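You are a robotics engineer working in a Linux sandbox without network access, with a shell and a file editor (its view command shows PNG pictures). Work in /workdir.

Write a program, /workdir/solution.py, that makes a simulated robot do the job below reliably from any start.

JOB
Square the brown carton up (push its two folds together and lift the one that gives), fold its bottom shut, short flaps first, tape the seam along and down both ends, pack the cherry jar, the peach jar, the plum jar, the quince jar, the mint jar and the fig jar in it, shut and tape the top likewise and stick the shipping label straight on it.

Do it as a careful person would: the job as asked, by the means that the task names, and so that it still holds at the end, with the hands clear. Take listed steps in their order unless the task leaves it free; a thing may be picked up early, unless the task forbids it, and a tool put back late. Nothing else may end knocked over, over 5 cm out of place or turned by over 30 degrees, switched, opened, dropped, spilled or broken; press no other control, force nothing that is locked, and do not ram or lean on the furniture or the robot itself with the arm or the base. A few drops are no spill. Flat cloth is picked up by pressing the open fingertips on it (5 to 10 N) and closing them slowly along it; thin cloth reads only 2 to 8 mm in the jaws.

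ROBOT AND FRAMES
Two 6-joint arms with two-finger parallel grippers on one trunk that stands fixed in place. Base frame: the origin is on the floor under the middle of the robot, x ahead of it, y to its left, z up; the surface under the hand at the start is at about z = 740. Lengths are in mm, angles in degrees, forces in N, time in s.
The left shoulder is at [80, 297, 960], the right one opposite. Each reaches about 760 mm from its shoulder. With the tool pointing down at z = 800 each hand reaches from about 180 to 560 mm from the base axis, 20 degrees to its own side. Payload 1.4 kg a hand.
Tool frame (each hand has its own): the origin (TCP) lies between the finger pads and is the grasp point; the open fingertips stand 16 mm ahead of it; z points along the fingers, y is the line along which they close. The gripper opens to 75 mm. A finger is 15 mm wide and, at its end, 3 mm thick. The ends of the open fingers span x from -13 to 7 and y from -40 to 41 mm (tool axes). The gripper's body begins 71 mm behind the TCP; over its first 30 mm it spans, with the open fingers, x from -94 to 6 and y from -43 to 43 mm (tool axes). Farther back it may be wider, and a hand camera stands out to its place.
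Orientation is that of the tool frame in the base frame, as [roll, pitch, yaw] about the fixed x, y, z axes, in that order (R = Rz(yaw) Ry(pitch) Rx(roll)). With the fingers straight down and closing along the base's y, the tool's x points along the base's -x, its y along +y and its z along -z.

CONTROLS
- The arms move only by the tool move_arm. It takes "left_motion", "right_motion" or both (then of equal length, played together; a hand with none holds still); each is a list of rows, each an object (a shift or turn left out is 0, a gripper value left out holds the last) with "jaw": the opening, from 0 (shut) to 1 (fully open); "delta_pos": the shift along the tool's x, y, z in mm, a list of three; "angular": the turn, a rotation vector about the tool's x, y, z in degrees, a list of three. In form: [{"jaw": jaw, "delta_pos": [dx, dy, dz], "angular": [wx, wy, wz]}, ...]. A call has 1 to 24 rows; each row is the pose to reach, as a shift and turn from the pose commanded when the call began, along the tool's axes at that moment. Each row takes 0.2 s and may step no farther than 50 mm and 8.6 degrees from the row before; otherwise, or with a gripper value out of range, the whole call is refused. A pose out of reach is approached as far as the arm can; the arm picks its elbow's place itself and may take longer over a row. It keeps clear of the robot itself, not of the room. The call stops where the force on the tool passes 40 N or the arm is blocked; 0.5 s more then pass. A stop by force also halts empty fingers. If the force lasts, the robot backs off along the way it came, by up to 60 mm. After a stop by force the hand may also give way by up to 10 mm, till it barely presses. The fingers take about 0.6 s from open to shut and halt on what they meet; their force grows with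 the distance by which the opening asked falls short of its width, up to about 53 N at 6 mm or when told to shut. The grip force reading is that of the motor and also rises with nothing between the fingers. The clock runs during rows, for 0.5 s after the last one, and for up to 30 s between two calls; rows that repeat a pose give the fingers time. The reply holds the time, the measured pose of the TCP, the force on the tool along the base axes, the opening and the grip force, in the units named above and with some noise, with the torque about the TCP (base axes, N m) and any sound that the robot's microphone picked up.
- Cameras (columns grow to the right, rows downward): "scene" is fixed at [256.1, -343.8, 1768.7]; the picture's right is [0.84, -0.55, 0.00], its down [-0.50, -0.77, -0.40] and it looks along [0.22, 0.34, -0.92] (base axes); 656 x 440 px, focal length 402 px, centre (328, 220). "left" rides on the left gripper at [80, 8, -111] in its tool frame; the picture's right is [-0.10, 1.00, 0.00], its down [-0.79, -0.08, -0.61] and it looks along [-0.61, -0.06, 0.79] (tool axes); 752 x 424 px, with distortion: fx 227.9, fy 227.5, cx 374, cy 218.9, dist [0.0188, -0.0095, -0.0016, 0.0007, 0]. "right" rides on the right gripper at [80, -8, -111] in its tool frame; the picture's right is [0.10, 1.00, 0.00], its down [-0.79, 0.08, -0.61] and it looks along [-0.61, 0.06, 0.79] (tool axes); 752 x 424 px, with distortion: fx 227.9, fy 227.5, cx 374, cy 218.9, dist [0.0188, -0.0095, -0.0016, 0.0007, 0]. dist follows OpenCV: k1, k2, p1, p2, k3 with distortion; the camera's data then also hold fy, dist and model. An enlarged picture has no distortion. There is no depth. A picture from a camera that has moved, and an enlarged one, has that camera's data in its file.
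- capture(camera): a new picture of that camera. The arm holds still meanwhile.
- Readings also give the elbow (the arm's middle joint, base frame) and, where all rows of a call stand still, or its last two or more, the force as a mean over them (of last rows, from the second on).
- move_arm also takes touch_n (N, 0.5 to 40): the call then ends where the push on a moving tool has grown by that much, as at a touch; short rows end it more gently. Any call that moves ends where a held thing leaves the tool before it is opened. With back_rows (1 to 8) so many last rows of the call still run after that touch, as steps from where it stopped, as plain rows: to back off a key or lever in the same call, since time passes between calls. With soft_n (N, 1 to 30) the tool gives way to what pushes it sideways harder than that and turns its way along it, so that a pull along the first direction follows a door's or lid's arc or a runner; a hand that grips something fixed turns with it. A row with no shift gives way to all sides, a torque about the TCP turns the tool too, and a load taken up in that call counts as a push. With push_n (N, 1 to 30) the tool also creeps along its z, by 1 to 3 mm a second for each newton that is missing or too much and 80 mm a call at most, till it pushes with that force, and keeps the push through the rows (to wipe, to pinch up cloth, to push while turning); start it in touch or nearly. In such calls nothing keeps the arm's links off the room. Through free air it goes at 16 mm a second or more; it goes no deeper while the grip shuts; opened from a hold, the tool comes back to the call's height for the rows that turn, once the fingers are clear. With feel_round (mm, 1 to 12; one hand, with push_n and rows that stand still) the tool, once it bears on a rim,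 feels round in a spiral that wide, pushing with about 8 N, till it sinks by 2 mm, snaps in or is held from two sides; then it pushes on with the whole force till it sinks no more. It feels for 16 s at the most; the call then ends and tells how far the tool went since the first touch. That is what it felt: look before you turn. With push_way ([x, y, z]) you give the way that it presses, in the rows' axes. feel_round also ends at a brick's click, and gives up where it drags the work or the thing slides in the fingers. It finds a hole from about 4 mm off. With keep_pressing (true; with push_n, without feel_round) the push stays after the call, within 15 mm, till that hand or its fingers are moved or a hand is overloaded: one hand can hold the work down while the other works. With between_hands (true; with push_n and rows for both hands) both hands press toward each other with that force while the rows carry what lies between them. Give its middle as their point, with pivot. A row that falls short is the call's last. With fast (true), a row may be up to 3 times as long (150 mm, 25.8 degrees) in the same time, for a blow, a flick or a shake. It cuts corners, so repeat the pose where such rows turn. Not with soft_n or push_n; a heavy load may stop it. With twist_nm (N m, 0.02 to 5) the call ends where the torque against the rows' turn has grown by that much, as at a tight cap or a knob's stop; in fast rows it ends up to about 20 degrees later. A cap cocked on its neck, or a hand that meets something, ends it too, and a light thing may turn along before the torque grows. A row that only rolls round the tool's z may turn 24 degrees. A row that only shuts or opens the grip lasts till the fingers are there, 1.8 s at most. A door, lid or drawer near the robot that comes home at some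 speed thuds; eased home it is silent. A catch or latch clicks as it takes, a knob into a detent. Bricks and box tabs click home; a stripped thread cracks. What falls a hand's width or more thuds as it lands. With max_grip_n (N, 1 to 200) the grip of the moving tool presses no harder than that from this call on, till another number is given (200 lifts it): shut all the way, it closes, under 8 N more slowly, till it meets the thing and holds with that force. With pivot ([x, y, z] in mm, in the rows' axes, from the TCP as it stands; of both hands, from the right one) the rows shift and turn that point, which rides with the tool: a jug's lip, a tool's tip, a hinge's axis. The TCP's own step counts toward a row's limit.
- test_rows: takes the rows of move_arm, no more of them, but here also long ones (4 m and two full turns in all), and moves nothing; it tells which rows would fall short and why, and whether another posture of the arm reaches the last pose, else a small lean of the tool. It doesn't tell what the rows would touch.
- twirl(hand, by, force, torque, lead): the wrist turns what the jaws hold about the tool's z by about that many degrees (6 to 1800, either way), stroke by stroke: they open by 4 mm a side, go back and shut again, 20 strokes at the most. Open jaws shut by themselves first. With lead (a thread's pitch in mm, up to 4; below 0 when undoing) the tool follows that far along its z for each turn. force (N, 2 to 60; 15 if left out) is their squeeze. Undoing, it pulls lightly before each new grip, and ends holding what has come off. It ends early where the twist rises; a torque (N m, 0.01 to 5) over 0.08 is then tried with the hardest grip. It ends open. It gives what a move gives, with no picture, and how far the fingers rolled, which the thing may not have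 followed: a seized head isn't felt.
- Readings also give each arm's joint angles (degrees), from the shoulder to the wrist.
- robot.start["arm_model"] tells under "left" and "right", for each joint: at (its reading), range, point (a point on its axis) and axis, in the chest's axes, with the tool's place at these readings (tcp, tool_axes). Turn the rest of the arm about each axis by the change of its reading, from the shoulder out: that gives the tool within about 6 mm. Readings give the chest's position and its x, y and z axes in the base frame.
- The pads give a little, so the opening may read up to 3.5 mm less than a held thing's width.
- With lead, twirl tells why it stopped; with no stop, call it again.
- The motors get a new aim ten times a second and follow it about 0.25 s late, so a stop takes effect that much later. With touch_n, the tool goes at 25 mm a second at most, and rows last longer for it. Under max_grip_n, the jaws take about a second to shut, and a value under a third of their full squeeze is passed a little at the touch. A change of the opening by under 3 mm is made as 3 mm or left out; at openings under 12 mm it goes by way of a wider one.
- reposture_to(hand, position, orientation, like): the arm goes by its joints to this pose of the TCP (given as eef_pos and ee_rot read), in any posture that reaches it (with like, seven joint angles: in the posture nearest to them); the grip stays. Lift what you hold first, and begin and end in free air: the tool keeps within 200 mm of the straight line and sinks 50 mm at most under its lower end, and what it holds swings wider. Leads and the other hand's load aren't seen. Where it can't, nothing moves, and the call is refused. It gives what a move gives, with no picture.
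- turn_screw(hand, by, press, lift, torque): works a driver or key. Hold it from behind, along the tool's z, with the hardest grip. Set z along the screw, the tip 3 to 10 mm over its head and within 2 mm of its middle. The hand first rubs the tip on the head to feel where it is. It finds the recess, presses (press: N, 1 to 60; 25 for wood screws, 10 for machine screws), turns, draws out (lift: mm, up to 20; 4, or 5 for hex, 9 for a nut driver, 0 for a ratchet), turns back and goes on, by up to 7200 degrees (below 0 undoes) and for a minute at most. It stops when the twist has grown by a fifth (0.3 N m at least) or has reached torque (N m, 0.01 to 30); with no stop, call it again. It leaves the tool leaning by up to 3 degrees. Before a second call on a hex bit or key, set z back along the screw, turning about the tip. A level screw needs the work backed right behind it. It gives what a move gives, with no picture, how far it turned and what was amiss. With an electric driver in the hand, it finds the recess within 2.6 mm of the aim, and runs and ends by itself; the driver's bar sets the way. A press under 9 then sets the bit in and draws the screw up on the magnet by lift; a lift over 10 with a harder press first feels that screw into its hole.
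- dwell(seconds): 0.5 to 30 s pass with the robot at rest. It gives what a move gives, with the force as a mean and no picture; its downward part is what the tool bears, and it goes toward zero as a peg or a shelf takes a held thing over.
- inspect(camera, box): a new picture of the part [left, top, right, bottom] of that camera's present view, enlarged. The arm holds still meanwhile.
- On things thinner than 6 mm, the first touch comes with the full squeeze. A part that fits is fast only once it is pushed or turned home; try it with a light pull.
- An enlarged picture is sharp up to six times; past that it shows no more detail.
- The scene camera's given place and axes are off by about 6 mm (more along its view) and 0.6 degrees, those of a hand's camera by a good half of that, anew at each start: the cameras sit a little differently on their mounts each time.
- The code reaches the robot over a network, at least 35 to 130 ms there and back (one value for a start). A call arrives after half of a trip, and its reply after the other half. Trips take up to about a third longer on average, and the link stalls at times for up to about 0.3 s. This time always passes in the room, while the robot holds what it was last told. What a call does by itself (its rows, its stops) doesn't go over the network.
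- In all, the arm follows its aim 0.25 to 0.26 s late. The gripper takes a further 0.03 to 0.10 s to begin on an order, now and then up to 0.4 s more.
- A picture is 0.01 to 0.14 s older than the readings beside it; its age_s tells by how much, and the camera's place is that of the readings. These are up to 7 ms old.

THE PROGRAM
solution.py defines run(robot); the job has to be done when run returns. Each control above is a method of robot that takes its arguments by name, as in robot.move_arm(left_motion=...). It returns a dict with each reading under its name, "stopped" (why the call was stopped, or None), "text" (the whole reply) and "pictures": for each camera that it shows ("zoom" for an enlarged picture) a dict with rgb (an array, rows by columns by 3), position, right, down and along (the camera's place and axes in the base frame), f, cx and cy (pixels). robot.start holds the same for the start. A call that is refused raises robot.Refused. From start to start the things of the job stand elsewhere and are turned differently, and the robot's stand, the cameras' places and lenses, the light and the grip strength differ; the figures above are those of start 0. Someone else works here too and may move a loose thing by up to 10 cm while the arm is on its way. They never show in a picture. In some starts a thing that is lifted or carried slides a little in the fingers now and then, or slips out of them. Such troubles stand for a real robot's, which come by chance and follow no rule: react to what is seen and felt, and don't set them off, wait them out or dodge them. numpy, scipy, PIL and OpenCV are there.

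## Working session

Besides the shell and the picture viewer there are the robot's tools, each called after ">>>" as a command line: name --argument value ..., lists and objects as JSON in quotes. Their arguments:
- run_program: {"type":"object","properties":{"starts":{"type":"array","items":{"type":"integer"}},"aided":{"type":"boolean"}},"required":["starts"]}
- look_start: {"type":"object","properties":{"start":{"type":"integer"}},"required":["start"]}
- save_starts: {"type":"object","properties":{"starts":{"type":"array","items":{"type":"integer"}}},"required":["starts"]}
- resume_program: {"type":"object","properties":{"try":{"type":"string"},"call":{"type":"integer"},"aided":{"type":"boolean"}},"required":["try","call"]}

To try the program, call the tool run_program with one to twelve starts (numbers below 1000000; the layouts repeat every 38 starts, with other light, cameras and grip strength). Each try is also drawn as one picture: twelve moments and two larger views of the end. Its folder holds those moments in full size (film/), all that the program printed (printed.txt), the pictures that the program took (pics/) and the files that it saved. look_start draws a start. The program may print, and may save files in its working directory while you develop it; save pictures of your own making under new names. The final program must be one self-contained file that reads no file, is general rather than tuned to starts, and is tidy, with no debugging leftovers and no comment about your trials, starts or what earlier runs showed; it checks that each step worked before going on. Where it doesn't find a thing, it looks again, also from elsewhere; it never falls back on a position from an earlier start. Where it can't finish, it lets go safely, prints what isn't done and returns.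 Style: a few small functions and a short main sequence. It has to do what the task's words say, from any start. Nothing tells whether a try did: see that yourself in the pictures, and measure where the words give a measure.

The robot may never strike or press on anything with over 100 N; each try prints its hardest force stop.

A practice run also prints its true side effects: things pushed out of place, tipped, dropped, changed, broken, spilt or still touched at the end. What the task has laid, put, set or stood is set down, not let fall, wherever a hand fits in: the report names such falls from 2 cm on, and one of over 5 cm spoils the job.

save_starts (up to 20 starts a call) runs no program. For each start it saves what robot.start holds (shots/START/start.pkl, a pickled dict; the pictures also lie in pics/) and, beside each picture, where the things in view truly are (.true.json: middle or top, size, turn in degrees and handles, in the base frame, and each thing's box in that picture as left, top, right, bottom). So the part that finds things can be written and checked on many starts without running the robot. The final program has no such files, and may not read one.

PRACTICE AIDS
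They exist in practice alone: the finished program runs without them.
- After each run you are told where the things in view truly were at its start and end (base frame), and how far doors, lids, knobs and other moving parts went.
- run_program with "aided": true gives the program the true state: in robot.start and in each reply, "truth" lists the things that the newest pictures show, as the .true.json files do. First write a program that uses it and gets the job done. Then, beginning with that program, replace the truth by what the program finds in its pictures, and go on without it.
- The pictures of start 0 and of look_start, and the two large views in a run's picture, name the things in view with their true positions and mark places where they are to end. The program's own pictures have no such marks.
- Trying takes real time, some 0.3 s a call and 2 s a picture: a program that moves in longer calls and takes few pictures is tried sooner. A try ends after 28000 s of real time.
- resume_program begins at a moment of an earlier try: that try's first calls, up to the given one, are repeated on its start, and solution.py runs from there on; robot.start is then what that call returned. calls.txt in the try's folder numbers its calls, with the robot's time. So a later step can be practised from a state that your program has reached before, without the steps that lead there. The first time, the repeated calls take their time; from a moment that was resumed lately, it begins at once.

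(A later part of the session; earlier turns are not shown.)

View /workdir/pics/a.png

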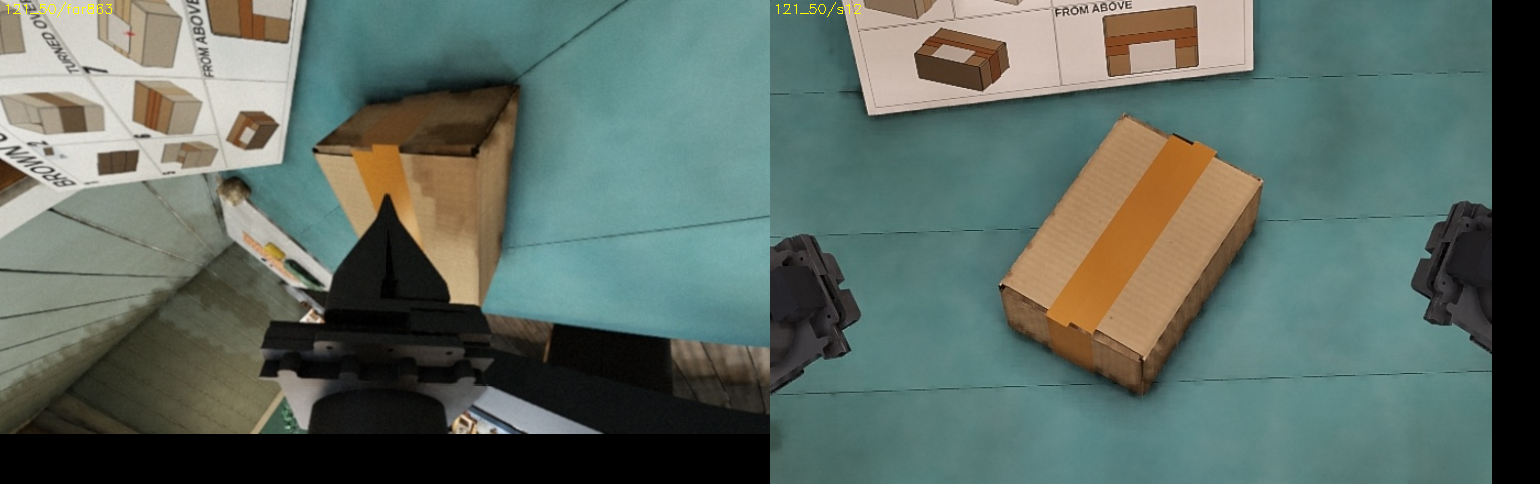

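>>> run_program --starts '[61,62,63,64,65,66,67,68,69,70,71,72]' --aided true

```text
start 61: the program ran to its end; ended at 1456 s after 722 calls; force stops 0; side effects: none; picture: runs/122_start61/film.png
truly, at the start (base frame, mm): brown carton middle [404.0, 51.0, 742.0], turned -94.0 degrees; cherry jar middle [385.0, 231.0, 770.0], turned 70.0 degrees; brown carton inside top [365.0, 54.0, 818.0], turned -94.0 degrees; peach jar middle [357.0, 469.0, 770.0], turned 55.0 degrees; plum jar middle [478.0, 271.0, 770.0], turned -161.0 degrees; quince jar middle [273.0, 348.0, 770.0], turned -104.0 degrees; mint jar middle [563.0, 226.0, 770.0], turned 0.0 degrees; fig jar middle [513.0, 376.0, 770.0], turned -172.0 degrees; shipping label middle [515.0, -457.0, 815.0], turned -124.0 degrees; brown carton back bottom flap middle [311.0, -93.0, 751.0], turned to 0.0 degrees (shut 90.0, open 0.0); brown carton front bottom flap middle [321.0, 57.0, 742.0], turned to 0.0 degrees (shut 90.0, open 0.0); brown carton left bottom flap middle [327.0, 92.0, 748.0], turned to 0.0 degrees (shut 90.0, open 0.0); brown carton back wall middle [394.0, -98.0, 751.0], turned to 178.0 degrees (shut 90.0, open 0.0); brown carton left wall middle [407.0, 86.0, 748.0], turned to 2.0 degrees (shut 90.0, open 0.0); brown carton back top flap middle [478.0, -104.0, 751.0], turned to 0.0 degrees (shut 90.0, open 0.0); brown carton front top flap middle [488.0, 45.0, 742.0], turned to 0.0 degrees (shut 90.0, open 0.0)
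truly, at the end (base frame, mm): brown carton middle [522.0, 43.0, 787.0], turned -42.0 degrees; shipping label middle [453.0, -53.0, 835.0], turned -134.0 degrees; brown carton left top flap middle [419.0, 34.0, 829.0], turned to 89.9 degrees (shut 90.0, open 0.0); red tape gun middle [408.0, -286.0, 769.0], turned 5.0 degrees; brown carton back top flap middle [450.0, -47.0, 833.0], turned to 90.2 degrees (shut 90.0, open 0.0); brown carton left wall middle [390.0, 58.0, 787.0], turned to 87.4 degrees (shut 90.0, open 0.0); brown carton back wall middle [425.0, -76.0, 787.0], turned to 92.6 degrees (shut 90.0, open 0.0); brown carton right top flap middle [528.0, -66.0, 829.0], turned to 89.9 degrees (shut 90.0, open 0.0); brown carton front top flap middle [497.0, 15.0, 833.0], turned to 90.2 degrees (shut 90.0, open 0.0); brown carton right wall middle [557.0, -90.0, 787.0], turned to 87.4 degrees (shut 90.0, open 0.0)
truly, parts that move: brown carton back bottom flap turns from 90 (shut) to 0 (open) degrees: 0 at the start, -42.4 to 90.4 on the way, 90 at the end; brown carton front bottom flap turns from 90 (shut) to 0 (open) degrees: 0 at the start, 0 to 90.4 on the way, 90 at the end; brown carton left bottom flap turns from 90 (shut) to 0 (open) degrees: 0 at the start, 0 to 151.7 on the way, 89.7 at the end; brown carton back wall turns from 90 (shut) to 0 (open) degrees: 178 at the start, 45 to 178 on the way, 92.6 at the end; brown carton left wall turns from 90 (shut) to 0 (open) degrees: 2 at the start, 2 to 135 on the way, 87.4 at the end; brown carton back top flap turns from 90 (shut) to 0 (open) degrees: 0 at the start, -3.2 to 90.3 on the way, 90.2 at the end; brown carton front top flap turns from 90 (shut) to 0 (open) degrees: 0 at the start,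 -1.3 to 90.3 on the way, 90.2 at the end; brown carton right bottom flap turns from 90 (shut) to 0 (open) degrees: -0 at the start, -0 to 151.6 on the way, 89.7 at the end

start 62: the program ran to its end; ended at 1498 s after 755 calls; force stops 0; side effects: none; picture: runs/122_start62/film.png
truly, at the start (base frame, mm): cherry jar middle [374.0, 329.0, 770.0], turned 135.0 degrees; brown carton inside top [417.0, 91.0, 818.0], turned -93.0 degrees; peach jar middle [374.0, 416.0, 770.0], turned 17.0 degrees; plum jar middle [569.0, 507.0, 770.0], turned -153.0 degrees; quince jar middle [715.0, 386.0, 770.0], turned -15.0 degrees; mint jar middle [599.0, 279.0, 770.0], turned -38.0 degrees; fig jar middle [478.0, 290.0, 770.0], turned -74.0 degrees; shipping label middle [458.0, -439.0, 815.0], turned -72.0 degrees; brown carton back bottom flap middle [366.0, -57.0, 751.0], turned to 0.0 degrees (shut 90.0, open 0.0); brown carton front bottom flap middle [373.0, 93.0, 742.0], turned to 0.0 degrees (shut 90.0, open 0.0); brown carton left bottom flap middle [378.0, 128.0, 748.0], turned to 0.0 degrees (shut 90.0, open 0.0); brown carton back wall middle [450.0, -60.0, 751.0], turned to 178.0 degrees (shut 90.0, open 0.0); brown carton left wall middle [458.0, 125.0, 748.0], turned to 2.0 degrees (shut 90.0, open 0.0); brown carton back top flap middle [534.0, -64.0, 751.0], turned to 0.0 degrees (shut 90.0, open 0.0); brown carton front top flap middle [541.0, 86.0, 742.0], turned to 0.0 degrees (shut 90.0, open 0.0); brown carton left top flap middle [538.0, 121.0, 748.0], turned to 0.0 degrees (shut 90.0, open 0.0)
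truly, at the end (base frame, mm): brown carton middle [515.0, 47.0, 787.0], turned -40.0 degrees; shipping label middle [433.0, -44.0, 835.0], turned 50.0 degrees; brown carton left top flap middle [412.0, 35.0, 829.0], turned to 89.9 degrees (shut 90.0, open 0.0); brown carton back top flap middle [444.0, -44.0, 833.0], turned to 90.2 degrees (shut 90.0, open 0.0); brown carton left wall middle [382.0, 59.0, 787.0], turned to 88.4 degrees (shut 90.0, open 0.0); brown carton back wall middle [420.0, -73.0, 787.0], turned to 91.6 degrees (shut 90.0, open 0.0); brown carton right top flap middle [523.0, -61.0, 829.0], turned to 89.9 degrees (shut 90.0, open 0.0); brown carton front top flap middle [491.0, 18.0, 833.0], turned to 90.2 degrees (shut 90.0, open 0.0); label feeder middle [483.0, -431.0, 777.0], turned -72.0 degrees; brown carton right wall middle [553.0, -85.0, 787.0], turned to 88.4 degrees (shut 90.0, open 0.0); red tape gun middle [562.0, -242.0, 769.0], turned 3.0 degrees
truly, parts that move: brown carton back bottom flap turns from 90 (shut) to 0 (open) degrees: 0 at the start, -42.6 to 90.6 on the way, 90 at the end; brown carton front bottom flap turns from 90 (shut) to 0 (open) degrees: 0 at the start, 0 to 90.6 on the way, 90 at the end; brown carton left bottom flap turns from 90 (shut) to 0 (open) degrees: 0 at the start, 0 to 150.2 on the way, 89.7 at the end; brown carton back wall turns from 90 (shut) to 0 (open) degrees: 178 at the start, 45 to 178 on the way, 91.6 at the end; brown carton left wall turns from 90 (shut) to 0 (open) degrees: 2 at the start, 2 to 135 on the way, 88.4 at the end; brown carton back top flap turns from 90 (shut) to 0 (open) degrees: 0 at the start, -4.9 to 90.3 on the way, 90.2 at the end; brown carton front top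 flap turns from 90 (shut) to 0 (open) degrees: 0 at the start, -5.4 to 90.3 on the way, 90.2 at the end; brown carton left top flap turns from 90 (shut) to 0 (open) degrees: 0 at the start, -1.2 to 105.4 on the way, 89.9 at the end

start 63: the program ran to its end; ended at 1432 s after 730 calls; force stops 0; side effects: none; picture: runs/122_start63/film.png
truly, at the start (base frame, mm): brown carton middle [450.0, 25.0, 742.0], turned -91.0 degrees; cherry jar middle [388.0, 403.0, 770.0], turned 76.0 degrees; brown carton inside top [411.0, 26.0, 818.0], turned -91.0 degrees; peach jar middle [706.0, 317.0, 770.0], turned -146.0 degrees; plum jar middle [603.0, 286.0, 770.0], turned -134.0 degrees; quince jar middle [481.0, 329.0, 770.0], turned 60.0 degrees; mint jar middle [501.0, 202.0, 770.0], turned 89.0 degrees; fig jar middle [418.0, 209.0, 770.0], turned 74.0 degrees; shipping label middle [494.0, -496.0, 815.0], turned -86.0 degrees; brown carton back bottom flap middle [363.0, -122.0, 751.0], turned to 0.0 degrees (shut 90.0, open 0.0); brown carton front bottom flap middle [366.0, 27.0, 742.0], turned to 0.0 degrees (shut 90.0, open 0.0); brown carton left bottom flap middle [371.0, 62.0, 748.0], turned to 0.0 degrees (shut 90.0, open 0.0); brown carton back wall middle [447.0, -124.0, 751.0], turned to 178.0 degrees (shut 90.0, open 0.0); brown carton left wall middle [451.0, 61.0, 748.0], turned to 2.0 degrees (shut 90.0, open 0.0); brown carton back top flap middle [531.0, -126.0, 751.0], turned to 0.0 degrees (shut 90.0, open 0.0); brown carton front top flap middle [534.0, 24.0, 742.0], turned to 0.0 degrees (shut 90.0, open 0.0)
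truly, at the end (base frame, mm): brown carton middle [522.0, 41.0, 787.0], turned -41.0 degrees; shipping label middle [445.0, -43.0, 835.0], turned 50.0 degrees; brown carton back top flap middle [449.0, -49.0, 833.0], turned to 90.2 degrees (shut 90.0, open 0.0); brown carton left top flap middle [418.0, 31.0, 829.0], turned to 89.9 degrees (shut 90.0, open 0.0); brown carton left wall middle [388.0, 55.0, 787.0], turned to 88.3 degrees (shut 90.0, open 0.0); brown carton back wall middle [424.0, -78.0, 787.0], turned to 91.7 degrees (shut 90.0, open 0.0); brown carton right top flap middle [528.0, -67.0, 829.0], turned to 89.9 degrees (shut 90.0, open 0.0); brown carton front top flap middle [496.0, 12.0, 833.0], turned to 90.2 degrees (shut 90.0, open 0.0); red tape gun middle [509.0, -340.0, 769.0], turned 10.0 degrees; brown carton right wall middle [557.0, -92.0, 787.0], turned to 88.3 degrees (shut 90.0, open 0.0)
truly, parts that move: brown carton back bottom flap turns from 90 (shut) to 0 (open) degrees: 0 at the start, -42.5 to 90.4 on the way, 90 at the end; brown carton front bottom flap turns from 90 (shut) to 0 (open) degrees: 0 at the start, 0 to 90.4 on the way, 90 at the end; brown carton left bottom flap turns from 90 (shut) to 0 (open) degrees: 0 at the start, 0 to 148.8 on the way, 89.7 at the end; brown carton back wall turns from 90 (shut) to 0 (open) degrees: 178 at the start, 45 to 178 on the way, 91.7 at the end; brown carton left wall turns from 90 (shut) to 0 (open) degrees: 2 at the start, 2 to 135 on the way, 88.3 at the end; brown carton back top flap turns from 90 (shut) to 0 (open) degrees: 0 at the start, -5.3 to 90.3 on the way, 90.2 at the end; brown carton front top flap turns from 90 (shut) to 0 (open) degrees: 0 at the start, -1.2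 to 90.3 on the way, 90.2 at the end; brown carton right bottom flap turns from 90 (shut) to 0 (open) degrees: -0 at the start, -0.1 to 149.4 on the way, 89.7 at the end

start 64: the program ran to its end; ended at 1539 s after 792 calls; force stops 0; side effects: none; picture: runs/122_start64/film.png
truly, at the start (base frame, mm): brown carton middle [404.0, 137.0, 742.0], turned -6.0 degrees; cherry jar middle [219.0, 383.0, 770.0], turned -173.0 degrees; brown carton inside top [400.0, 97.0, 818.0], turned -6.0 degrees; peach jar middle [452.0, 282.0, 770.0], turned -17.0 degrees; plum jar middle [504.0, 387.0, 770.0], turned 65.0 degrees; quince jar middle [395.0, 496.0, 770.0], turned 178.0 degrees; mint jar middle [281.0, 467.0, 770.0], turned -178.0 degrees; fig jar middle [552.0, 299.0, 770.0], turned 111.0 degrees; shipping label middle [389.0, -399.0, 815.0], turned -102.0 degrees; brown carton left bottom flap middle [361.0, 61.0, 748.0], turned to 0.0 degrees (shut 90.0, open 0.0); brown carton front bottom flap middle [396.0, 53.0, 742.0], turned to 0.0 degrees (shut 90.0, open 0.0); brown carton left wall middle [369.0, 140.0, 748.0], turned to 2.0 degrees (shut 90.0, open 0.0); brown carton left top flap middle [377.0, 220.0, 748.0], turned to 0.0 degrees (shut 90.0, open 0.0); brown carton front top flap middle [413.0, 220.0, 742.0], turned to 0.0 degrees (shut 90.0, open 0.0); brown carton back bottom flap middle [545.0, 39.0, 751.0], turned to 0.0 degrees (shut 90.0, open 0.0); brown carton back wall middle [553.0, 122.0, 751.0], turned to 178.0 degrees (shut 90.0, open 0.0)
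truly, at the end (base frame, mm): brown carton middle [499.0, 48.0, 787.0], turned -39.0 degrees; shipping label middle [436.0, -49.0, 835.0], turned -131.0 degrees; brown carton left top flap middle [397.0, 33.0, 829.0], turned to 89.9 degrees (shut 90.0, open 0.0); brown carton back top flap middle [432.0, -46.0, 833.0], turned to 90.1 degrees (shut 90.0, open 0.0); brown carton left wall middle [366.0, 55.0, 787.0], turned to 87.5 degrees (shut 90.0, open 0.0); brown carton back wall middle [408.0, -76.0, 787.0], turned to 92.5 degrees (shut 90.0, open 0.0); label feeder middle [415.0, -405.0, 777.0], turned -102.0 degrees; red tape gun middle [463.0, -258.0, 769.0], turned 2.0 degrees; brown carton front top flap middle [475.0, 18.0, 833.0], turned to 90.2 degrees (shut 90.0, open 0.0); brown carton right top flap middle [510.0, -62.0, 829.0], turned to 89.9 degrees (shut 90.0, open 0.0); brown carton right wall middle [541.0, -84.0, 787.0], turned to 87.5 degrees (shut 90.0, open 0.0)
truly, parts that move: brown carton left bottom flap turns from 90 (shut) to 0 (open) degrees: 0 at the start, 0 to 152.3 on the way, 89.7 at the end; brown carton front bottom flap turns from 90 (shut) to 0 (open) degrees: 0 at the start, -0.3 to 90.4 on the way, 90 at the end; brown carton left wall turns from 90 (shut) to 0 (open) degrees: 2 at the start, 2 to 135 on the way, 87.5 at the end; brown carton left top flap turns from 90 (shut) to 0 (open) degrees: 0 at the start, -1 to 105.3 on the way, 89.9 at the end; brown carton front top flap turns from 90 (shut) to 0 (open) degrees: 0 at the start, -1.8 to 90.3 on the way, 90.2 at the end; brown carton back bottom flap turns from 90 (shut) to 0 (open) degrees: 0 at the start, -43.5 to 90.4 on the way, 90 at the end; brown carton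 back wall turns from 90 (shut) to 0 (open) degrees: 178 at the start, 45 to 178 on the way, 92.5 at the end; brown carton back top flap turns from 90 (shut) to 0 (open) degrees: 0 at the start, -2.4 to 90.3 on the way, 90.1 at the end

start 65: the program ran to its end; ended at 1510 s after 747 calls; force stops 0; side effects: none; picture: runs/122_start65/film.png
truly, at the start (base frame, mm): brown carton middle [400.0, 116.0, 742.0], turned -91.0 degrees; cherry jar middle [332.0, 304.0, 770.0], turned -110.0 degrees; brown carton inside top [360.0, 117.0, 818.0], turned -91.0 degrees; peach jar middle [380.0, 460.0, 770.0], turned 105.0 degrees; plum jar middle [518.0, 354.0, 770.0], turned 82.0 degrees; quince jar middle [566.0, 278.0, 770.0], turned -1.0 degrees; mint jar middle [414.0, 352.0, 770.0], turned -6.0 degrees; fig jar middle [578.0, 508.0, 770.0], turned 123.0 degrees; shipping label middle [568.0, -431.0, 815.0], turned -91.0 degrees; brown carton back bottom flap middle [313.0, -32.0, 751.0], turned to 0.0 degrees (shut 90.0, open 0.0); brown carton front bottom flap middle [316.0, 118.0, 742.0], turned to 0.0 degrees (shut 90.0, open 0.0); brown carton left bottom flap middle [321.0, 153.0, 748.0], turned to 0.0 degrees (shut 90.0, open 0.0); brown carton back wall middle [397.0, -34.0, 751.0], turned to 178.0 degrees (shut 90.0, open 0.0); brown carton left wall middle [400.0, 151.0, 748.0], turned to 2.0 degrees (shut 90.0, open 0.0); brown carton back top flap middle [480.0, -36.0, 751.0], turned to 0.0 degrees (shut 90.0, open 0.0); brown carton front top flap middle [484.0, 114.0, 742.0], turned to 0.0 degrees (shut 90.0, open 0.0)
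truly, at the end (base frame, mm): brown carton middle [523.0, 67.0, 787.0], turned -39.0 degrees; shipping label middle [453.0, -24.0, 835.0], turned 51.0 degrees; brown carton left top flap middle [419.0, 53.0, 829.0], turned to 89.9 degrees (shut 90.0, open 0.0); brown carton left wall middle [389.0, 76.0, 787.0], turned to 88.5 degrees (shut 90.0, open 0.0); brown carton back top flap middle [454.0, -25.0, 833.0], turned to 90.1 degrees (shut 90.0, open 0.0); brown carton back wall middle [430.0, -55.0, 787.0], turned to 91.5 degrees (shut 90.0, open 0.0); brown carton front top flap middle [499.0, 38.0, 833.0], turned to 90.2 degrees (shut 90.0, open 0.0); red tape gun middle [513.0, -232.0, 769.0], turned 12.0 degrees; brown carton right top flap middle [533.0, -40.0, 829.0], turned to 89.9 degrees (shut 90.0, open 0.0); brown carton right wall middle [564.0, -64.0, 787.0], turned to 88.5 degrees (shut 90.0, open 0.0)
truly, parts that move: brown carton back bottom flap turns from 90 (shut) to 0 (open) degrees: 0 at the start, -43.8 to 90.6 on the way, 90 at the end; brown carton front bottom flap turns from 90 (shut) to 0 (open) degrees: 0 at the start, 0 to 90.5 on the way, 90 at the end; brown carton left bottom flap turns from 90 (shut) to 0 (open) degrees: 0 at the start, 0 to 149.2 on the way, 89.7 at the end; brown carton back wall turns from 90 (shut) to 0 (open) degrees: 178 at the start, 45 to 178 on the way, 91.5 at the end; brown carton left wall turns from 90 (shut) to 0 (open) degrees: 2 at the start, 2 to 135 on the way, 88.5 at the end; brown carton back top flap turns from 90 (shut) to 0 (open) degrees: 0 at the start, -6.7 to 90.3 on the way, 90.1 at the end; brown carton front top flap turns from 90 (shut) to 0 (open) degrees: 0 at the start, -2.8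 to 90.3 on the way, 90.2 at the end; brown carton left top flap turns from 90 (shut) to 0 (open) degrees: 0 at the start, -0.6 to 105.1 on the way, 89.9 at the end

start 66: the program ran to its end; ended at 1466 s after 734 calls; force stops 0; side effects: none; picture: runs/122_start66/film.png
truly, at the start (base frame, mm): brown carton middle [439.0, 106.0, 742.0], turned -118.0 degrees; cherry jar middle [356.0, 303.0, 770.0], turned 52.0 degrees; brown carton inside top [404.0, 125.0, 818.0], turned -118.0 degrees; peach jar middle [244.0, 355.0, 770.0], turned -13.0 degrees; plum jar middle [563.0, 283.0, 770.0], turned 104.0 degrees; quince jar middle [273.0, 512.0, 770.0], turned -132.0 degrees; mint jar middle [406.0, 484.0, 770.0], turned -65.0 degrees; fig jar middle [489.0, 384.0, 770.0], turned 35.0 degrees; shipping label middle [609.0, -395.0, 815.0], turned -94.0 degrees; brown carton back bottom flap middle [294.0, 14.0, 751.0], turned to 0.0 degrees (shut 90.0, open 0.0); brown carton right bottom flap middle [281.0, -18.0, 744.0], turned to -0.0 degrees (shut 90.0, open 0.0); brown carton back wall middle [368.0, -25.0, 751.0], turned to 178.0 degrees (shut 90.0, open 0.0); brown carton front bottom flap middle [365.0, 146.0, 742.0], turned to 0.0 degrees (shut 90.0, open 0.0); brown carton left bottom flap middle [386.0, 175.0, 748.0], turned to 0.0 degrees (shut 90.0, open 0.0); brown carton back top flap middle [441.0, -65.0, 751.0], turned to 0.0 degrees (shut 90.0, open 0.0); brown carton left wall middle [456.0, 137.0, 748.0], turned to 2.0 degrees (shut 90.0, open 0.0)
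truly, at the end (base frame, mm): brown carton middle [514.0, 58.0, 787.0], turned -37.0 degrees; shipping label middle [452.0, -38.0, 835.0], turned -130.0 degrees; red tape gun middle [377.0, -271.0, 769.0], turned 11.0 degrees; brown carton left top flap middle [412.0, 41.0, 829.0], turned to 89.9 degrees (shut 90.0, open 0.0); brown carton left wall middle [381.0, 62.0, 787.0], turned to 87.6 degrees (shut 90.0, open 0.0); brown carton back top flap middle [449.0, -38.0, 833.0], turned to 90.2 degrees (shut 90.0, open 0.0); brown carton back wall middle [425.0, -68.0, 787.0], turned to 92.4 degrees (shut 90.0, open 0.0); brown carton front top flap middle [491.0, 27.0, 833.0], turned to 90.2 degrees (shut 90.0, open 0.0); brown carton right top flap middle [527.0, -51.0, 829.0], turned to 89.9 degrees (shut 90.0, open 0.0); brown carton right wall middle [558.0, -73.0, 787.0], turned to 87.6 degrees (shut 90.0, open 0.0)
truly, parts that move: brown carton back bottom flap turns from 90 (shut) to 0 (open) degrees: 0 at the start, -43.2 to 90.4 on the way, 90 at the end; brown carton right bottom flap turns from 90 (shut) to 0 (open) degrees: -0 at the start, -0 to 151.8 on the way, 89.7 at the end; brown carton back wall turns from 90 (shut) to 0 (open) degrees: 178 at the start, 45 to 178 on the way, 92.4 at the end; brown carton front bottom flap turns from 90 (shut) to 0 (open) degrees: 0 at the start, -0.5 to 90.4 on the way, 90 at the end; brown carton left bottom flap turns from 90 (shut) to 0 (open) degrees: 0 at the start, 0 to 153.2 on the way, 89.7 at the end; brown carton back top flap turns from 90 (shut) to 0 (open) degrees: 0 at the start, -5.6 to 90.3 on the way, 90.2 at the end; brown carton left wall turns from 90 (shut) to 0 (open) degrees: 2 at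 the start, 2 to 135 on the way, 87.6 at the end; brown carton left top flap turns from 90 (shut) to 0 (open) degrees: 0 at the start, -0.7 to 105.9 on the way, 89.9 at the end

start 67: the program ran to its end; ended at 1464 s after 742 calls; force stops 0; side effects: none; picture: runs/122_start67/film.png
truly, at the start (base frame, mm): cherry jar middle [270.0, 244.0, 770.0], turned 73.0 degrees; brown carton inside top [400.0, 110.0, 818.0], turned -90.0 degrees; peach jar middle [618.0, 376.0, 770.0], turned -163.0 degrees; plum jar middle [609.0, 80.0, 770.0], turned 8.0 degrees; quince jar middle [516.0, 495.0, 770.0], turned 133.0 degrees; mint jar middle [471.0, 282.0, 770.0], turned -102.0 degrees; fig jar middle [602.0, 466.0, 770.0], turned -133.0 degrees; shipping label middle [525.0, -390.0, 815.0], turned -90.0 degrees; brown carton back bottom flap middle [356.0, -40.0, 751.0], turned to 0.0 degrees (shut 90.0, open 0.0); brown carton left bottom flap middle [360.0, 145.0, 748.0], turned to 0.0 degrees (shut 90.0, open 0.0); brown carton front bottom flap middle [356.0, 110.0, 742.0], turned to 0.0 degrees (shut 90.0, open 0.0); brown carton back wall middle [440.0, -40.0, 751.0], turned to 178.0 degrees (shut 90.0, open 0.0); brown carton left wall middle [440.0, 145.0, 748.0], turned to 2.0 degrees (shut 90.0, open 0.0); brown carton left top flap middle [520.0, 145.0, 748.0], turned to 0.0 degrees (shut 90.0, open 0.0); brown carton back top flap middle [524.0, -40.0, 751.0], turned to 0.0 degrees (shut 90.0, open 0.0); brown carton front top flap middle [524.0, 110.0, 742.0], turned to 0.0 degrees (shut 90.0, open 0.0)
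truly, at the end (base frame, mm): brown carton middle [518.0, 41.0, 787.0], turned -40.0 degrees; shipping label middle [443.0, -44.0, 835.0], turned 49.0 degrees; brown carton left top flap middle [414.0, 30.0, 829.0], turned to 89.9 degrees (shut 90.0, open 0.0); brown carton back top flap middle [447.0, -50.0, 833.0], turned to 90.1 degrees (shut 90.0, open 0.0); brown carton left wall middle [385.0, 53.0, 787.0], turned to 88.3 degrees (shut 90.0, open 0.0); brown carton back wall middle [422.0, -79.0, 787.0], turned to 91.7 degrees (shut 90.0, open 0.0); red tape gun middle [451.0, -251.0, 769.0], turned 9.0 degrees; brown carton right top flap middle [526.0, -67.0, 829.0], turned to 89.9 degrees (shut 90.0, open 0.0); brown carton front top flap middle [493.0, 12.0, 833.0], turned to 90.2 degrees (shut 90.0, open 0.0); brown carton right wall middle [555.0, -91.0, 787.0], turned to 88.3 degrees (shut 90.0, open 0.0); label feeder middle [551.0, -390.0, 777.0], turned -90.0 degrees
truly, parts that move: brown carton back bottom flap turns from 90 (shut) to 0 (open) degrees: 0 at the start, -42.7 to 90.4 on the way, 90 at the end; brown carton left bottom flap turns from 90 (shut) to 0 (open) degrees: 0 at the start, 0 to 151.1 on the way, 89.7 at the end; brown carton front bottom flap turns from 90 (shut) to 0 (open) degrees: 0 at the start, 0 to 90.5 on the way, 90 at the end; brown carton back wall turns from 90 (shut) to 0 (open) degrees: 178 at the start, 45 to 178 on the way, 91.7 at the end; brown carton left wall turns from 90 (shut) to 0 (open) degrees: 2 at the start, 2 to 135 on the way, 88.3 at the end; brown carton left top flap turns from 90 (shut) to 0 (open) degrees: 0 at the start, -0.9 to 105.4 on the way, 89.9 at the end; brown carton back top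 flap turns from 90 (shut) to 0 (open) degrees: 0 at the start, -5 to 90.3 on the way, 90.1 at the end; brown carton front top flap turns from 90 (shut) to 0 (open) degrees: 0 at the start, -5.3 to 90.3 on the way, 90.2 at the end

start 68: the program ran to its end; ended at 1532 s after 727 calls; force stops 0; side effects: none; picture: runs/122_start68/film.png
truly, at the start (base frame, mm): cherry jar middle [300.0, 463.0, 770.0], turned -118.0 degrees; brown carton inside top [451.0, 110.0, 818.0], turned -102.0 degrees; peach jar middle [497.0, 355.0, 770.0], turned 46.0 degrees; plum jar middle [684.0, 399.0, 770.0], turned -91.0 degrees; quince jar middle [631.0, 313.0, 770.0], turned -127.0 degrees; mint jar middle [477.0, 267.0, 770.0], turned -96.0 degrees; fig jar middle [516.0, 443.0, 770.0], turned -106.0 degrees; shipping label middle [559.0, -413.0, 815.0], turned -112.0 degrees; brown carton back bottom flap middle [376.0, -27.0, 751.0], turned to 0.0 degrees (shut 90.0, open 0.0); brown carton right bottom flap middle [372.0, -62.0, 744.0], turned to -0.0 degrees (shut 90.0, open 0.0); brown carton back wall middle [458.0, -45.0, 751.0], turned to 178.0 degrees (shut 90.0, open 0.0); brown carton front bottom flap middle [408.0, 119.0, 742.0], turned to 0.0 degrees (shut 90.0, open 0.0); brown carton left bottom flap middle [419.0, 153.0, 748.0], turned to 0.0 degrees (shut 90.0, open 0.0); brown carton left wall middle [497.0, 136.0, 748.0], turned to 2.0 degrees (shut 90.0, open 0.0); brown carton back top flap middle [540.0, -63.0, 751.0], turned to 0.0 degrees (shut 90.0, open 0.0); red tape gun middle [448.0, -238.0, 769.0], turned 10.0 degrees
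truly, at the end (base frame, mm): brown carton middle [515.0, 53.0, 787.0], turned -35.0 degrees; shipping label middle [455.0, -44.0, 835.0], turned -128.0 degrees; brown carton left top flap middle [413.0, 32.0, 829.0], turned to 89.9 degrees (shut 90.0, open 0.0); brown carton back top flap middle [453.0, -45.0, 833.0], turned to 90.1 degrees (shut 90.0, open 0.0); brown carton left wall middle [381.0, 53.0, 787.0], turned to 87.9 degrees (shut 90.0, open 0.0); brown carton back wall middle [431.0, -76.0, 787.0], turned to 92.1 degrees (shut 90.0, open 0.0); red tape gun middle [457.0, -238.0, 769.0], turned 8.0 degrees; brown carton front top flap middle [493.0, 21.0, 833.0], turned to 90.2 degrees (shut 90.0, open 0.0); brown carton right top flap middle [532.0, -55.0, 829.0], turned to 89.9 degrees (shut 90.0, open 0.0); brown carton right wall middle [564.0, -76.0, 787.0], turned to 87.9 degrees (shut 90.0, open 0.0)
truly, parts that move: brown carton back bottom flap turns from 90 (shut) to 0 (open) degrees: 0 at the start, -42.3 to 90.4 on the way, 90 at the end; brown carton right bottom flap turns from 90 (shut) to 0 (open) degrees: -0 at the start, -0 to 152.9 on the way, 89.7 at the end; brown carton back wall turns from 90 (shut) to 0 (open) degrees: 178 at the start, 45 to 178 on the way, 92.1 at the end; brown carton front bottom flap turns from 90 (shut) to 0 (open) degrees: 0 at the start, 0 to 90.4 on the way, 90 at the end; brown carton left bottom flap turns from 90 (shut) to 0 (open) degrees: 0 at the start, 0 to 148.5 on the way, 89.7 at the end; brown carton left wall turns from 90 (shut) to 0 (open) degrees: 2 at the start, 2 to 135 on the way, 87.9 at the end; brown carton back top flap turns from 90 (shut) to 0 (open) degrees: 0 at the start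, -5 to 90.3 on the way, 90.1 at the end; brown carton right wall turns from 90 (shut) to 0 (open) degrees: 2 at the start, 2 to 89.7 on the way, 87.9 at the end

start 69: the program ran to its end; ended at 1543 s after 797 calls; force stops 0; side effects: none; picture: runs/122_start69/film.png
truly, at the start (base frame, mm): brown carton middle [507.0, 46.0, 742.0], turned -80.0 degrees; cherry jar middle [387.0, 243.0, 770.0], turned -21.0 degrees; brown carton inside top [468.0, 39.0, 818.0], turned -80.0 degrees; peach jar middle [287.0, 246.0, 770.0], turned 68.0 degrees; plum jar middle [432.0, 375.0, 770.0], turned 108.0 degrees; quince jar middle [567.0, 218.0, 770.0], turned 20.0 degrees; mint jar middle [651.0, 327.0, 770.0], turned -160.0 degrees; fig jar middle [539.0, 438.0, 770.0], turned 44.0 degrees; shipping label middle [530.0, -473.0, 815.0], turned -108.0 degrees; brown carton front bottom flap middle [424.0, 31.0, 742.0], turned to 0.0 degrees (shut 90.0, open 0.0); brown carton left bottom flap middle [422.0, 67.0, 748.0], turned to 0.0 degrees (shut 90.0, open 0.0); brown carton back bottom flap middle [450.0, -116.0, 751.0], turned to 0.0 degrees (shut 90.0, open 0.0); brown carton left wall middle [501.0, 80.0, 748.0], turned to 2.0 degrees (shut 90.0, open 0.0); brown carton back wall middle [532.0, -102.0, 751.0], turned to 178.0 degrees (shut 90.0, open 0.0); brown carton left top flap middle [580.0, 94.0, 748.0], turned to 0.0 degrees (shut 90.0, open 0.0); brown carton front top flap middle [590.0, 60.0, 742.0], turned to 0.0 degrees (shut 90.0, open 0.0)
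truly, at the end (base frame, mm): brown carton middle [498.0, 61.0, 787.0], turned -36.0 degrees; shipping label middle [432.0, -37.0, 835.0], turned -128.0 degrees; brown carton left top flap middle [396.0, 42.0, 829.0], turned to 89.9 degrees (shut 90.0, open 0.0); brown carton left wall middle [364.0, 64.0, 787.0], turned to 88.0 degrees (shut 90.0, open 0.0); brown carton back top flap middle [433.0, -35.0, 833.0], turned to 90.2 degrees (shut 90.0, open 0.0); brown carton back wall middle [411.0, -66.0, 787.0], turned to 92.0 degrees (shut 90.0, open 0.0); brown carton front top flap middle [475.0, 30.0, 833.0], turned to 90.2 degrees (shut 90.0, open 0.0); red tape gun middle [465.0, -310.0, 769.0], turned -4.0 degrees; brown carton right top flap middle [513.0, -47.0, 829.0], turned to 89.9 degrees (shut 90.0, open 0.0); brown carton back bottom flap middle [433.0, -35.0, 742.0], turned to 90.0 degrees (shut 90.0, open 0.0); brown carton right wall middle [544.0, -69.0, 787.0], turned to 88.0 degrees (shut 90.0, open 0.0)
truly, parts that move: brown carton front bottom flap turns from 90 (shut) to 0 (open) degrees: 0 at the start, 0 to 90.4 on the way, 90.1 at the end; brown carton left bottom flap turns from 90 (shut) to 0 (open) degrees: 0 at the start, 0 to 149.6 on the way, 89.7 at the end; brown carton back bottom flap turns from 90 (shut) to 0 (open) degrees: 0 at the start, -41 to 90.4 on the way, 90 at the end; brown carton left wall turns from 90 (shut) to 0 (open) degrees: 2 at the start, 2 to 135 on the way, 88 at the end; brown carton back wall turns from 90 (shut) to 0 (open) degrees: 178 at the start, 45 to 178 on the way, 92 at the end; brown carton left top flap turns from 90 (shut) to 0 (open) degrees: 0 at the start, -0.5 to 106.5 on the way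, 89.9 at the end; brown carton front top flap turns from 90 (shut) to 0 (open) degrees: 0 at the start, -1.5 to 90.3 on the way, 90.2 at the end; brown carton right bottom flap turns from 90 (shut) to 0 (open) degrees: -0 at the start, -0 to 148.2 on the way, 89.7 at the end

start 70: the program ran to its end; ended at 1490 s after 747 calls; force stops 0; side effects: none; picture: runs/122_start70/film.png
truly, at the start (base frame, mm): brown carton middle [390.0, 24.0, 742.0], turned -88.0 degrees; cherry jar middle [618.0, 273.0, 770.0], turned 179.0 degrees; brown carton inside top [351.0, 23.0, 818.0], turned -88.0 degrees; peach jar middle [366.0, 334.0, 770.0], turned -26.0 degrees; plum jar middle [424.0, 235.0, 770.0], turned -174.0 degrees; quince jar middle [470.0, 327.0, 770.0], turned -26.0 degrees; mint jar middle [669.0, -120.0, 770.0], turned -150.0 degrees; fig jar middle [515.0, 418.0, 770.0], turned 50.0 degrees; shipping label middle [560.0, -513.0, 815.0], turned -93.0 degrees; brown carton left bottom flap middle [309.0, 57.0, 748.0], turned to 0.0 degrees (shut 90.0, open 0.0); brown carton left wall middle [389.0, 59.0, 748.0], turned to 2.0 degrees (shut 90.0, open 0.0); brown carton front bottom flap middle [306.0, 21.0, 742.0], turned to 0.0 degrees (shut 90.0, open 0.0); brown carton left top flap middle [469.0, 62.0, 748.0], turned to 0.0 degrees (shut 90.0, open 0.0); brown carton front top flap middle [474.0, 27.0, 742.0], turned to 0.0 degrees (shut 90.0, open 0.0); brown carton right bottom flap middle [316.0, -163.0, 744.0], turned to -0.0 degrees (shut 90.0, open 0.0); red tape gun middle [533.0, -354.0, 769.0], turned 3.0 degrees
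truly, at the end (base frame, mm): brown carton middle [523.0, 46.0, 787.0], turned -39.0 degrees; shipping label middle [452.0, -39.0, 835.0], turned 50.0 degrees; brown carton left top flap middle [421.0, 32.0, 829.0], turned to 89.9 degrees (shut 90.0, open 0.0); brown carton back top flap middle [455.0, -47.0, 833.0], turned to 90.2 degrees (shut 90.0, open 0.0); brown carton left wall middle [390.0, 55.0, 787.0], turned to 87.8 degrees (shut 90.0, open 0.0); brown carton back wall middle [431.0, -77.0, 787.0], turned to 92.2 degrees (shut 90.0, open 0.0); brown carton right top flap middle [534.0, -63.0, 829.0], turned to 89.9 degrees (shut 90.0, open 0.0); brown carton front top flap middle [499.0, 16.0, 833.0], turned to 90.2 degrees (shut 90.0, open 0.0); brown carton right wall middle [564.0, -86.0, 787.0], turned to 87.8 degrees (shut 90.0, open 0.0); red tape gun middle [540.0, -362.0, 769.0], turned 2.0 degrees
truly, parts that move: brown carton left bottom flap turns from 90 (shut) to 0 (open) degrees: 0 at the start, 0 to 150.6 on the way, 89.7 at the end; brown carton left wall turns from 90 (shut) to 0 (open) degrees: 2 at the start, 2 to 135 on the way, 87.8 at the end; brown carton front bottom flap turns from 90 (shut) to 0 (open) degrees: 0 at the start, 0 to 90.4 on the way, 90 at the end; brown carton left top flap turns from 90 (shut) to 0 (open) degrees: 0 at the start, -0.7 to 105 on the way, 89.9 at the end; brown carton front top flap turns from 90 (shut) to 0 (open) degrees: 0 at the start, -4.4 to 90.3 on the way, 90.2 at the end; brown carton right bottom flap turns from 90 (shut) to 0 (open) degrees: -0 at the start, -0 to 148.7 on the way, 89.7 at the end; brown carton back bottom flap turns from 90 (shut) to 0 (open) degrees: 0 at the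 start, -43.5 to 90.4 on the way, 90 at the end; brown carton right wall turns from 90 (shut) to 0 (open) degrees: 2 at the start, 2 to 90.1 on the way, 87.8 at the end

start 71: the program ran to its end; ended at 1546 s after 760 calls; force stops 0; side effects: none; picture: runs/122_start71/film.png
truly, at the start (base frame, mm): cherry jar middle [419.0, 270.0, 770.0], turned -17.0 degrees; brown carton inside top [450.0, 110.0, 818.0], turned -90.0 degrees; peach jar middle [321.0, 303.0, 770.0], turned -138.0 degrees; plum jar middle [657.0, 95.0, 770.0], turned 37.0 degrees; quince jar middle [678.0, 341.0, 770.0], turned 20.0 degrees; mint jar middle [362.0, 486.0, 770.0], turned 142.0 degrees; fig jar middle [604.0, 477.0, 770.0], turned 39.0 degrees; shipping label middle [575.0, -390.0, 815.0], turned -90.0 degrees; brown carton back bottom flap middle [406.0, -40.0, 751.0], turned to 0.0 degrees (shut 90.0, open 0.0); brown carton front bottom flap middle [406.0, 110.0, 742.0], turned to 0.0 degrees (shut 90.0, open 0.0); brown carton left bottom flap middle [410.0, 145.0, 748.0], turned to 0.0 degrees (shut 90.0, open 0.0); brown carton back wall middle [490.0, -40.0, 751.0], turned to 178.0 degrees (shut 90.0, open 0.0); brown carton left wall middle [490.0, 145.0, 748.0], turned to 2.0 degrees (shut 90.0, open 0.0); brown carton back top flap middle [574.0, -40.0, 751.0], turned to 0.0 degrees (shut 90.0, open 0.0); brown carton left top flap middle [570.0, 145.0, 748.0], turned to 0.0 degrees (shut 90.0, open 0.0); brown carton front top flap middle [574.0, 110.0, 742.0], turned to 0.0 degrees (shut 90.0, open 0.0)
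truly, at the end (base frame, mm): brown carton middle [507.0, 45.0, 787.0], turned -40.0 degrees; shipping label middle [437.0, -37.0, 835.0], turned 50.0 degrees; brown carton left top flap middle [404.0, 33.0, 829.0], turned to 89.9 degrees (shut 90.0, open 0.0); brown carton back top flap middle [437.0, -47.0, 833.0], turned to 90.1 degrees (shut 90.0, open 0.0); brown carton left wall middle [374.0, 56.0, 787.0], turned to 87.4 degrees (shut 90.0, open 0.0); brown carton back wall middle [412.0, -77.0, 787.0], turned to 92.6 degrees (shut 90.0, open 0.0); brown carton right top flap middle [515.0, -65.0, 829.0], turned to 89.9 degrees (shut 90.0, open 0.0); brown carton front top flap middle [482.0, 16.0, 833.0], turned to 90.2 degrees (shut 90.0, open 0.0); red tape gun middle [502.0, -249.0, 769.0], turned 9.0 degrees; brown carton right wall middle [545.0, -88.0, 787.0], turned to 87.4 degrees (shut 90.0, open 0.0)
truly, parts that move: brown carton back bottom flap turns from 90 (shut) to 0 (open) degrees: 0 at the start, -42.3 to 90.4 on the way, 90 at the end; brown carton front bottom flap turns from 90 (shut) to 0 (open) degrees: 0 at the start, 0 to 90.3 on the way, 90 at the end; brown carton left bottom flap turns from 90 (shut) to 0 (open) degrees: 0 at the start, 0 to 148.6 on the way, 89.7 at the end; brown carton back wall turns from 90 (shut) to 0 (open) degrees: 178 at the start, 45 to 178 on the way, 92.6 at the end; brown carton left wall turns from 90 (shut) to 0 (open) degrees: 2 at the start, 2 to 135 on the way, 87.4 at the end; brown carton back top flap turns from 90 (shut) to 0 (open) degrees: 0 at the start, -2.1 to 90.3 on the way, 90.1 at the end; brown carton left top flap turns from 90 (shut) to 0 (open) degrees: 0 at the start, -0.6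 to 105.4 on the way, 89.9 at the end; brown carton front top flap turns from 90 (shut) to 0 (open) degrees: 0 at the start, -4.7 to 90.3 on the way, 90.2 at the end

start 72: the program ran to its end; ended at 1467 s after 727 calls; force stops 5, the hardest at 47 N; side effects: post carton front top is still touched; post carton back top is still touched; picture: runs/122_start72/film.png
truly, at the start (base frame, mm): cherry jar middle [714.0, 154.0, 770.0], turned 141.0 degrees; brown carton inside top [460.0, 41.0, 818.0], turned -107.0 degrees; peach jar middle [422.0, 351.0, 770.0], turned 171.0 degrees; plum jar middle [663.0, -29.0, 770.0], turned -103.0 degrees; quince jar middle [566.0, 370.0, 770.0], turned -103.0 degrees; mint jar middle [585.0, 196.0, 770.0], turned 179.0 degrees; fig jar middle [495.0, 213.0, 770.0], turned 76.0 degrees; shipping label middle [706.0, -473.0, 815.0], turned -85.0 degrees; brown carton back bottom flap middle [374.0, -89.0, 751.0], turned to 0.0 degrees (shut 90.0, open 0.0); brown carton right bottom flap middle [367.0, -124.0, 744.0], turned to -0.0 degrees (shut 90.0, open 0.0); brown carton back wall middle [454.0, -114.0, 751.0], turned to 178.0 degrees (shut 90.0, open 0.0); brown carton right wall middle [443.0, -148.0, 744.0], turned to 2.0 degrees (shut 90.0, open 0.0); brown carton front bottom flap middle [418.0, 54.0, 742.0], turned to 0.0 degrees (shut 90.0, open 0.0); brown carton left bottom flap middle [432.0, 86.0, 748.0], turned to 0.0 degrees (shut 90.0, open 0.0); brown carton back top flap middle [534.0, -139.0, 751.0], turned to 0.0 degrees (shut 90.0, open 0.0); brown carton left wall middle [508.0, 62.0, 748.0], turned to 2.0 degrees (shut 90.0, open 0.0)
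truly, at the end (base frame, mm): brown carton middle [524.0, -47.0, 787.0], turned -44.0 degrees; cherry jar middle [491.0, -176.0, 778.0], turned -122.0 degrees; plum jar middle [441.0, -29.0, 778.0], turned -83.0 degrees; fig jar middle [485.0, -78.0, 774.0], turned -48.0 degrees; shipping label middle [706.0, -473.0, 815.0], turned -85.0 degrees; brown carton left top flap middle [416.0, -50.0, 846.0], turned to 63.8 degrees (shut 90.0, open 0.0); brown carton front top flap middle [523.0, -48.0, 871.0], turned to 1.5 degrees (shut 90.0, open 0.0); brown carton back top flap middle [422.0, -158.0, 871.0], turned to 3.6 degrees (shut 90.0, open 0.0); brown carton left wall middle [391.0, -27.0, 787.0], turned to 88.8 degrees (shut 90.0, open 0.0); brown carton back wall middle [420.0, -160.0, 787.0], turned to 91.2 degrees (shut 90.0, open 0.0); brown carton left bottom flap middle [419.0, -52.0, 745.0], turned to 89.7 degrees (shut 90.0, open 0.0); brown carton right top flap middle [528.0, -158.0, 847.0], turned to 62.3 degrees (shut 90.0, open 0.0); brown carton front bottom flap middle [498.0, -75.0, 742.0], turned to 90.0 degrees (shut 90.0, open 0.0); brown carton right wall middle [553.0, -181.0, 787.0], turned to 88.8 degrees (shut 90.0, open 0.0); leaflet middle [823.0, -140.0, 873.0], turned -87.0 degrees
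truly, parts that move: brown carton back bottom flap turns from 90 (shut) to 0 (open) degrees: 0 at the start, -42.7 to 90.5 on the way, 90 at the end; brown carton right bottom flap turns from 90 (shut) to 0 (open) degrees: -0 at the start, -0 to 150.9 on the way, 89.7 at the end; brown carton back wall turns from 90 (shut) to 0 (open) degrees: 178 at the start, 45 to 178 on the way, 91.2 at the end; brown carton right wall turns from 90 (shut) to 0 (open) degrees: 2 at the start, 2 to 107.2 on the way, 88.8 at the end; brown carton front bottom flap turns from 90 (shut) to 0 (open) degrees: 0 at the start, 0 to 90.5 on the way, 90 at the end; brown carton left bottom flap turns from 90 (shut) to 0 (open) degrees: 0 at the start, 0 to 152.4 on the way, 89.7 at the end; brown carton back top flap turns from 90 (shut) to 0 (open) degrees: 0 at the start, -3.6 to 29.7 on the way, 3.6 at the end; brown carton left wall turns from 90 (shut) to 0 (open) degrees: 2 at the start, 2 to 135 on the way, 88.8 at the end
```

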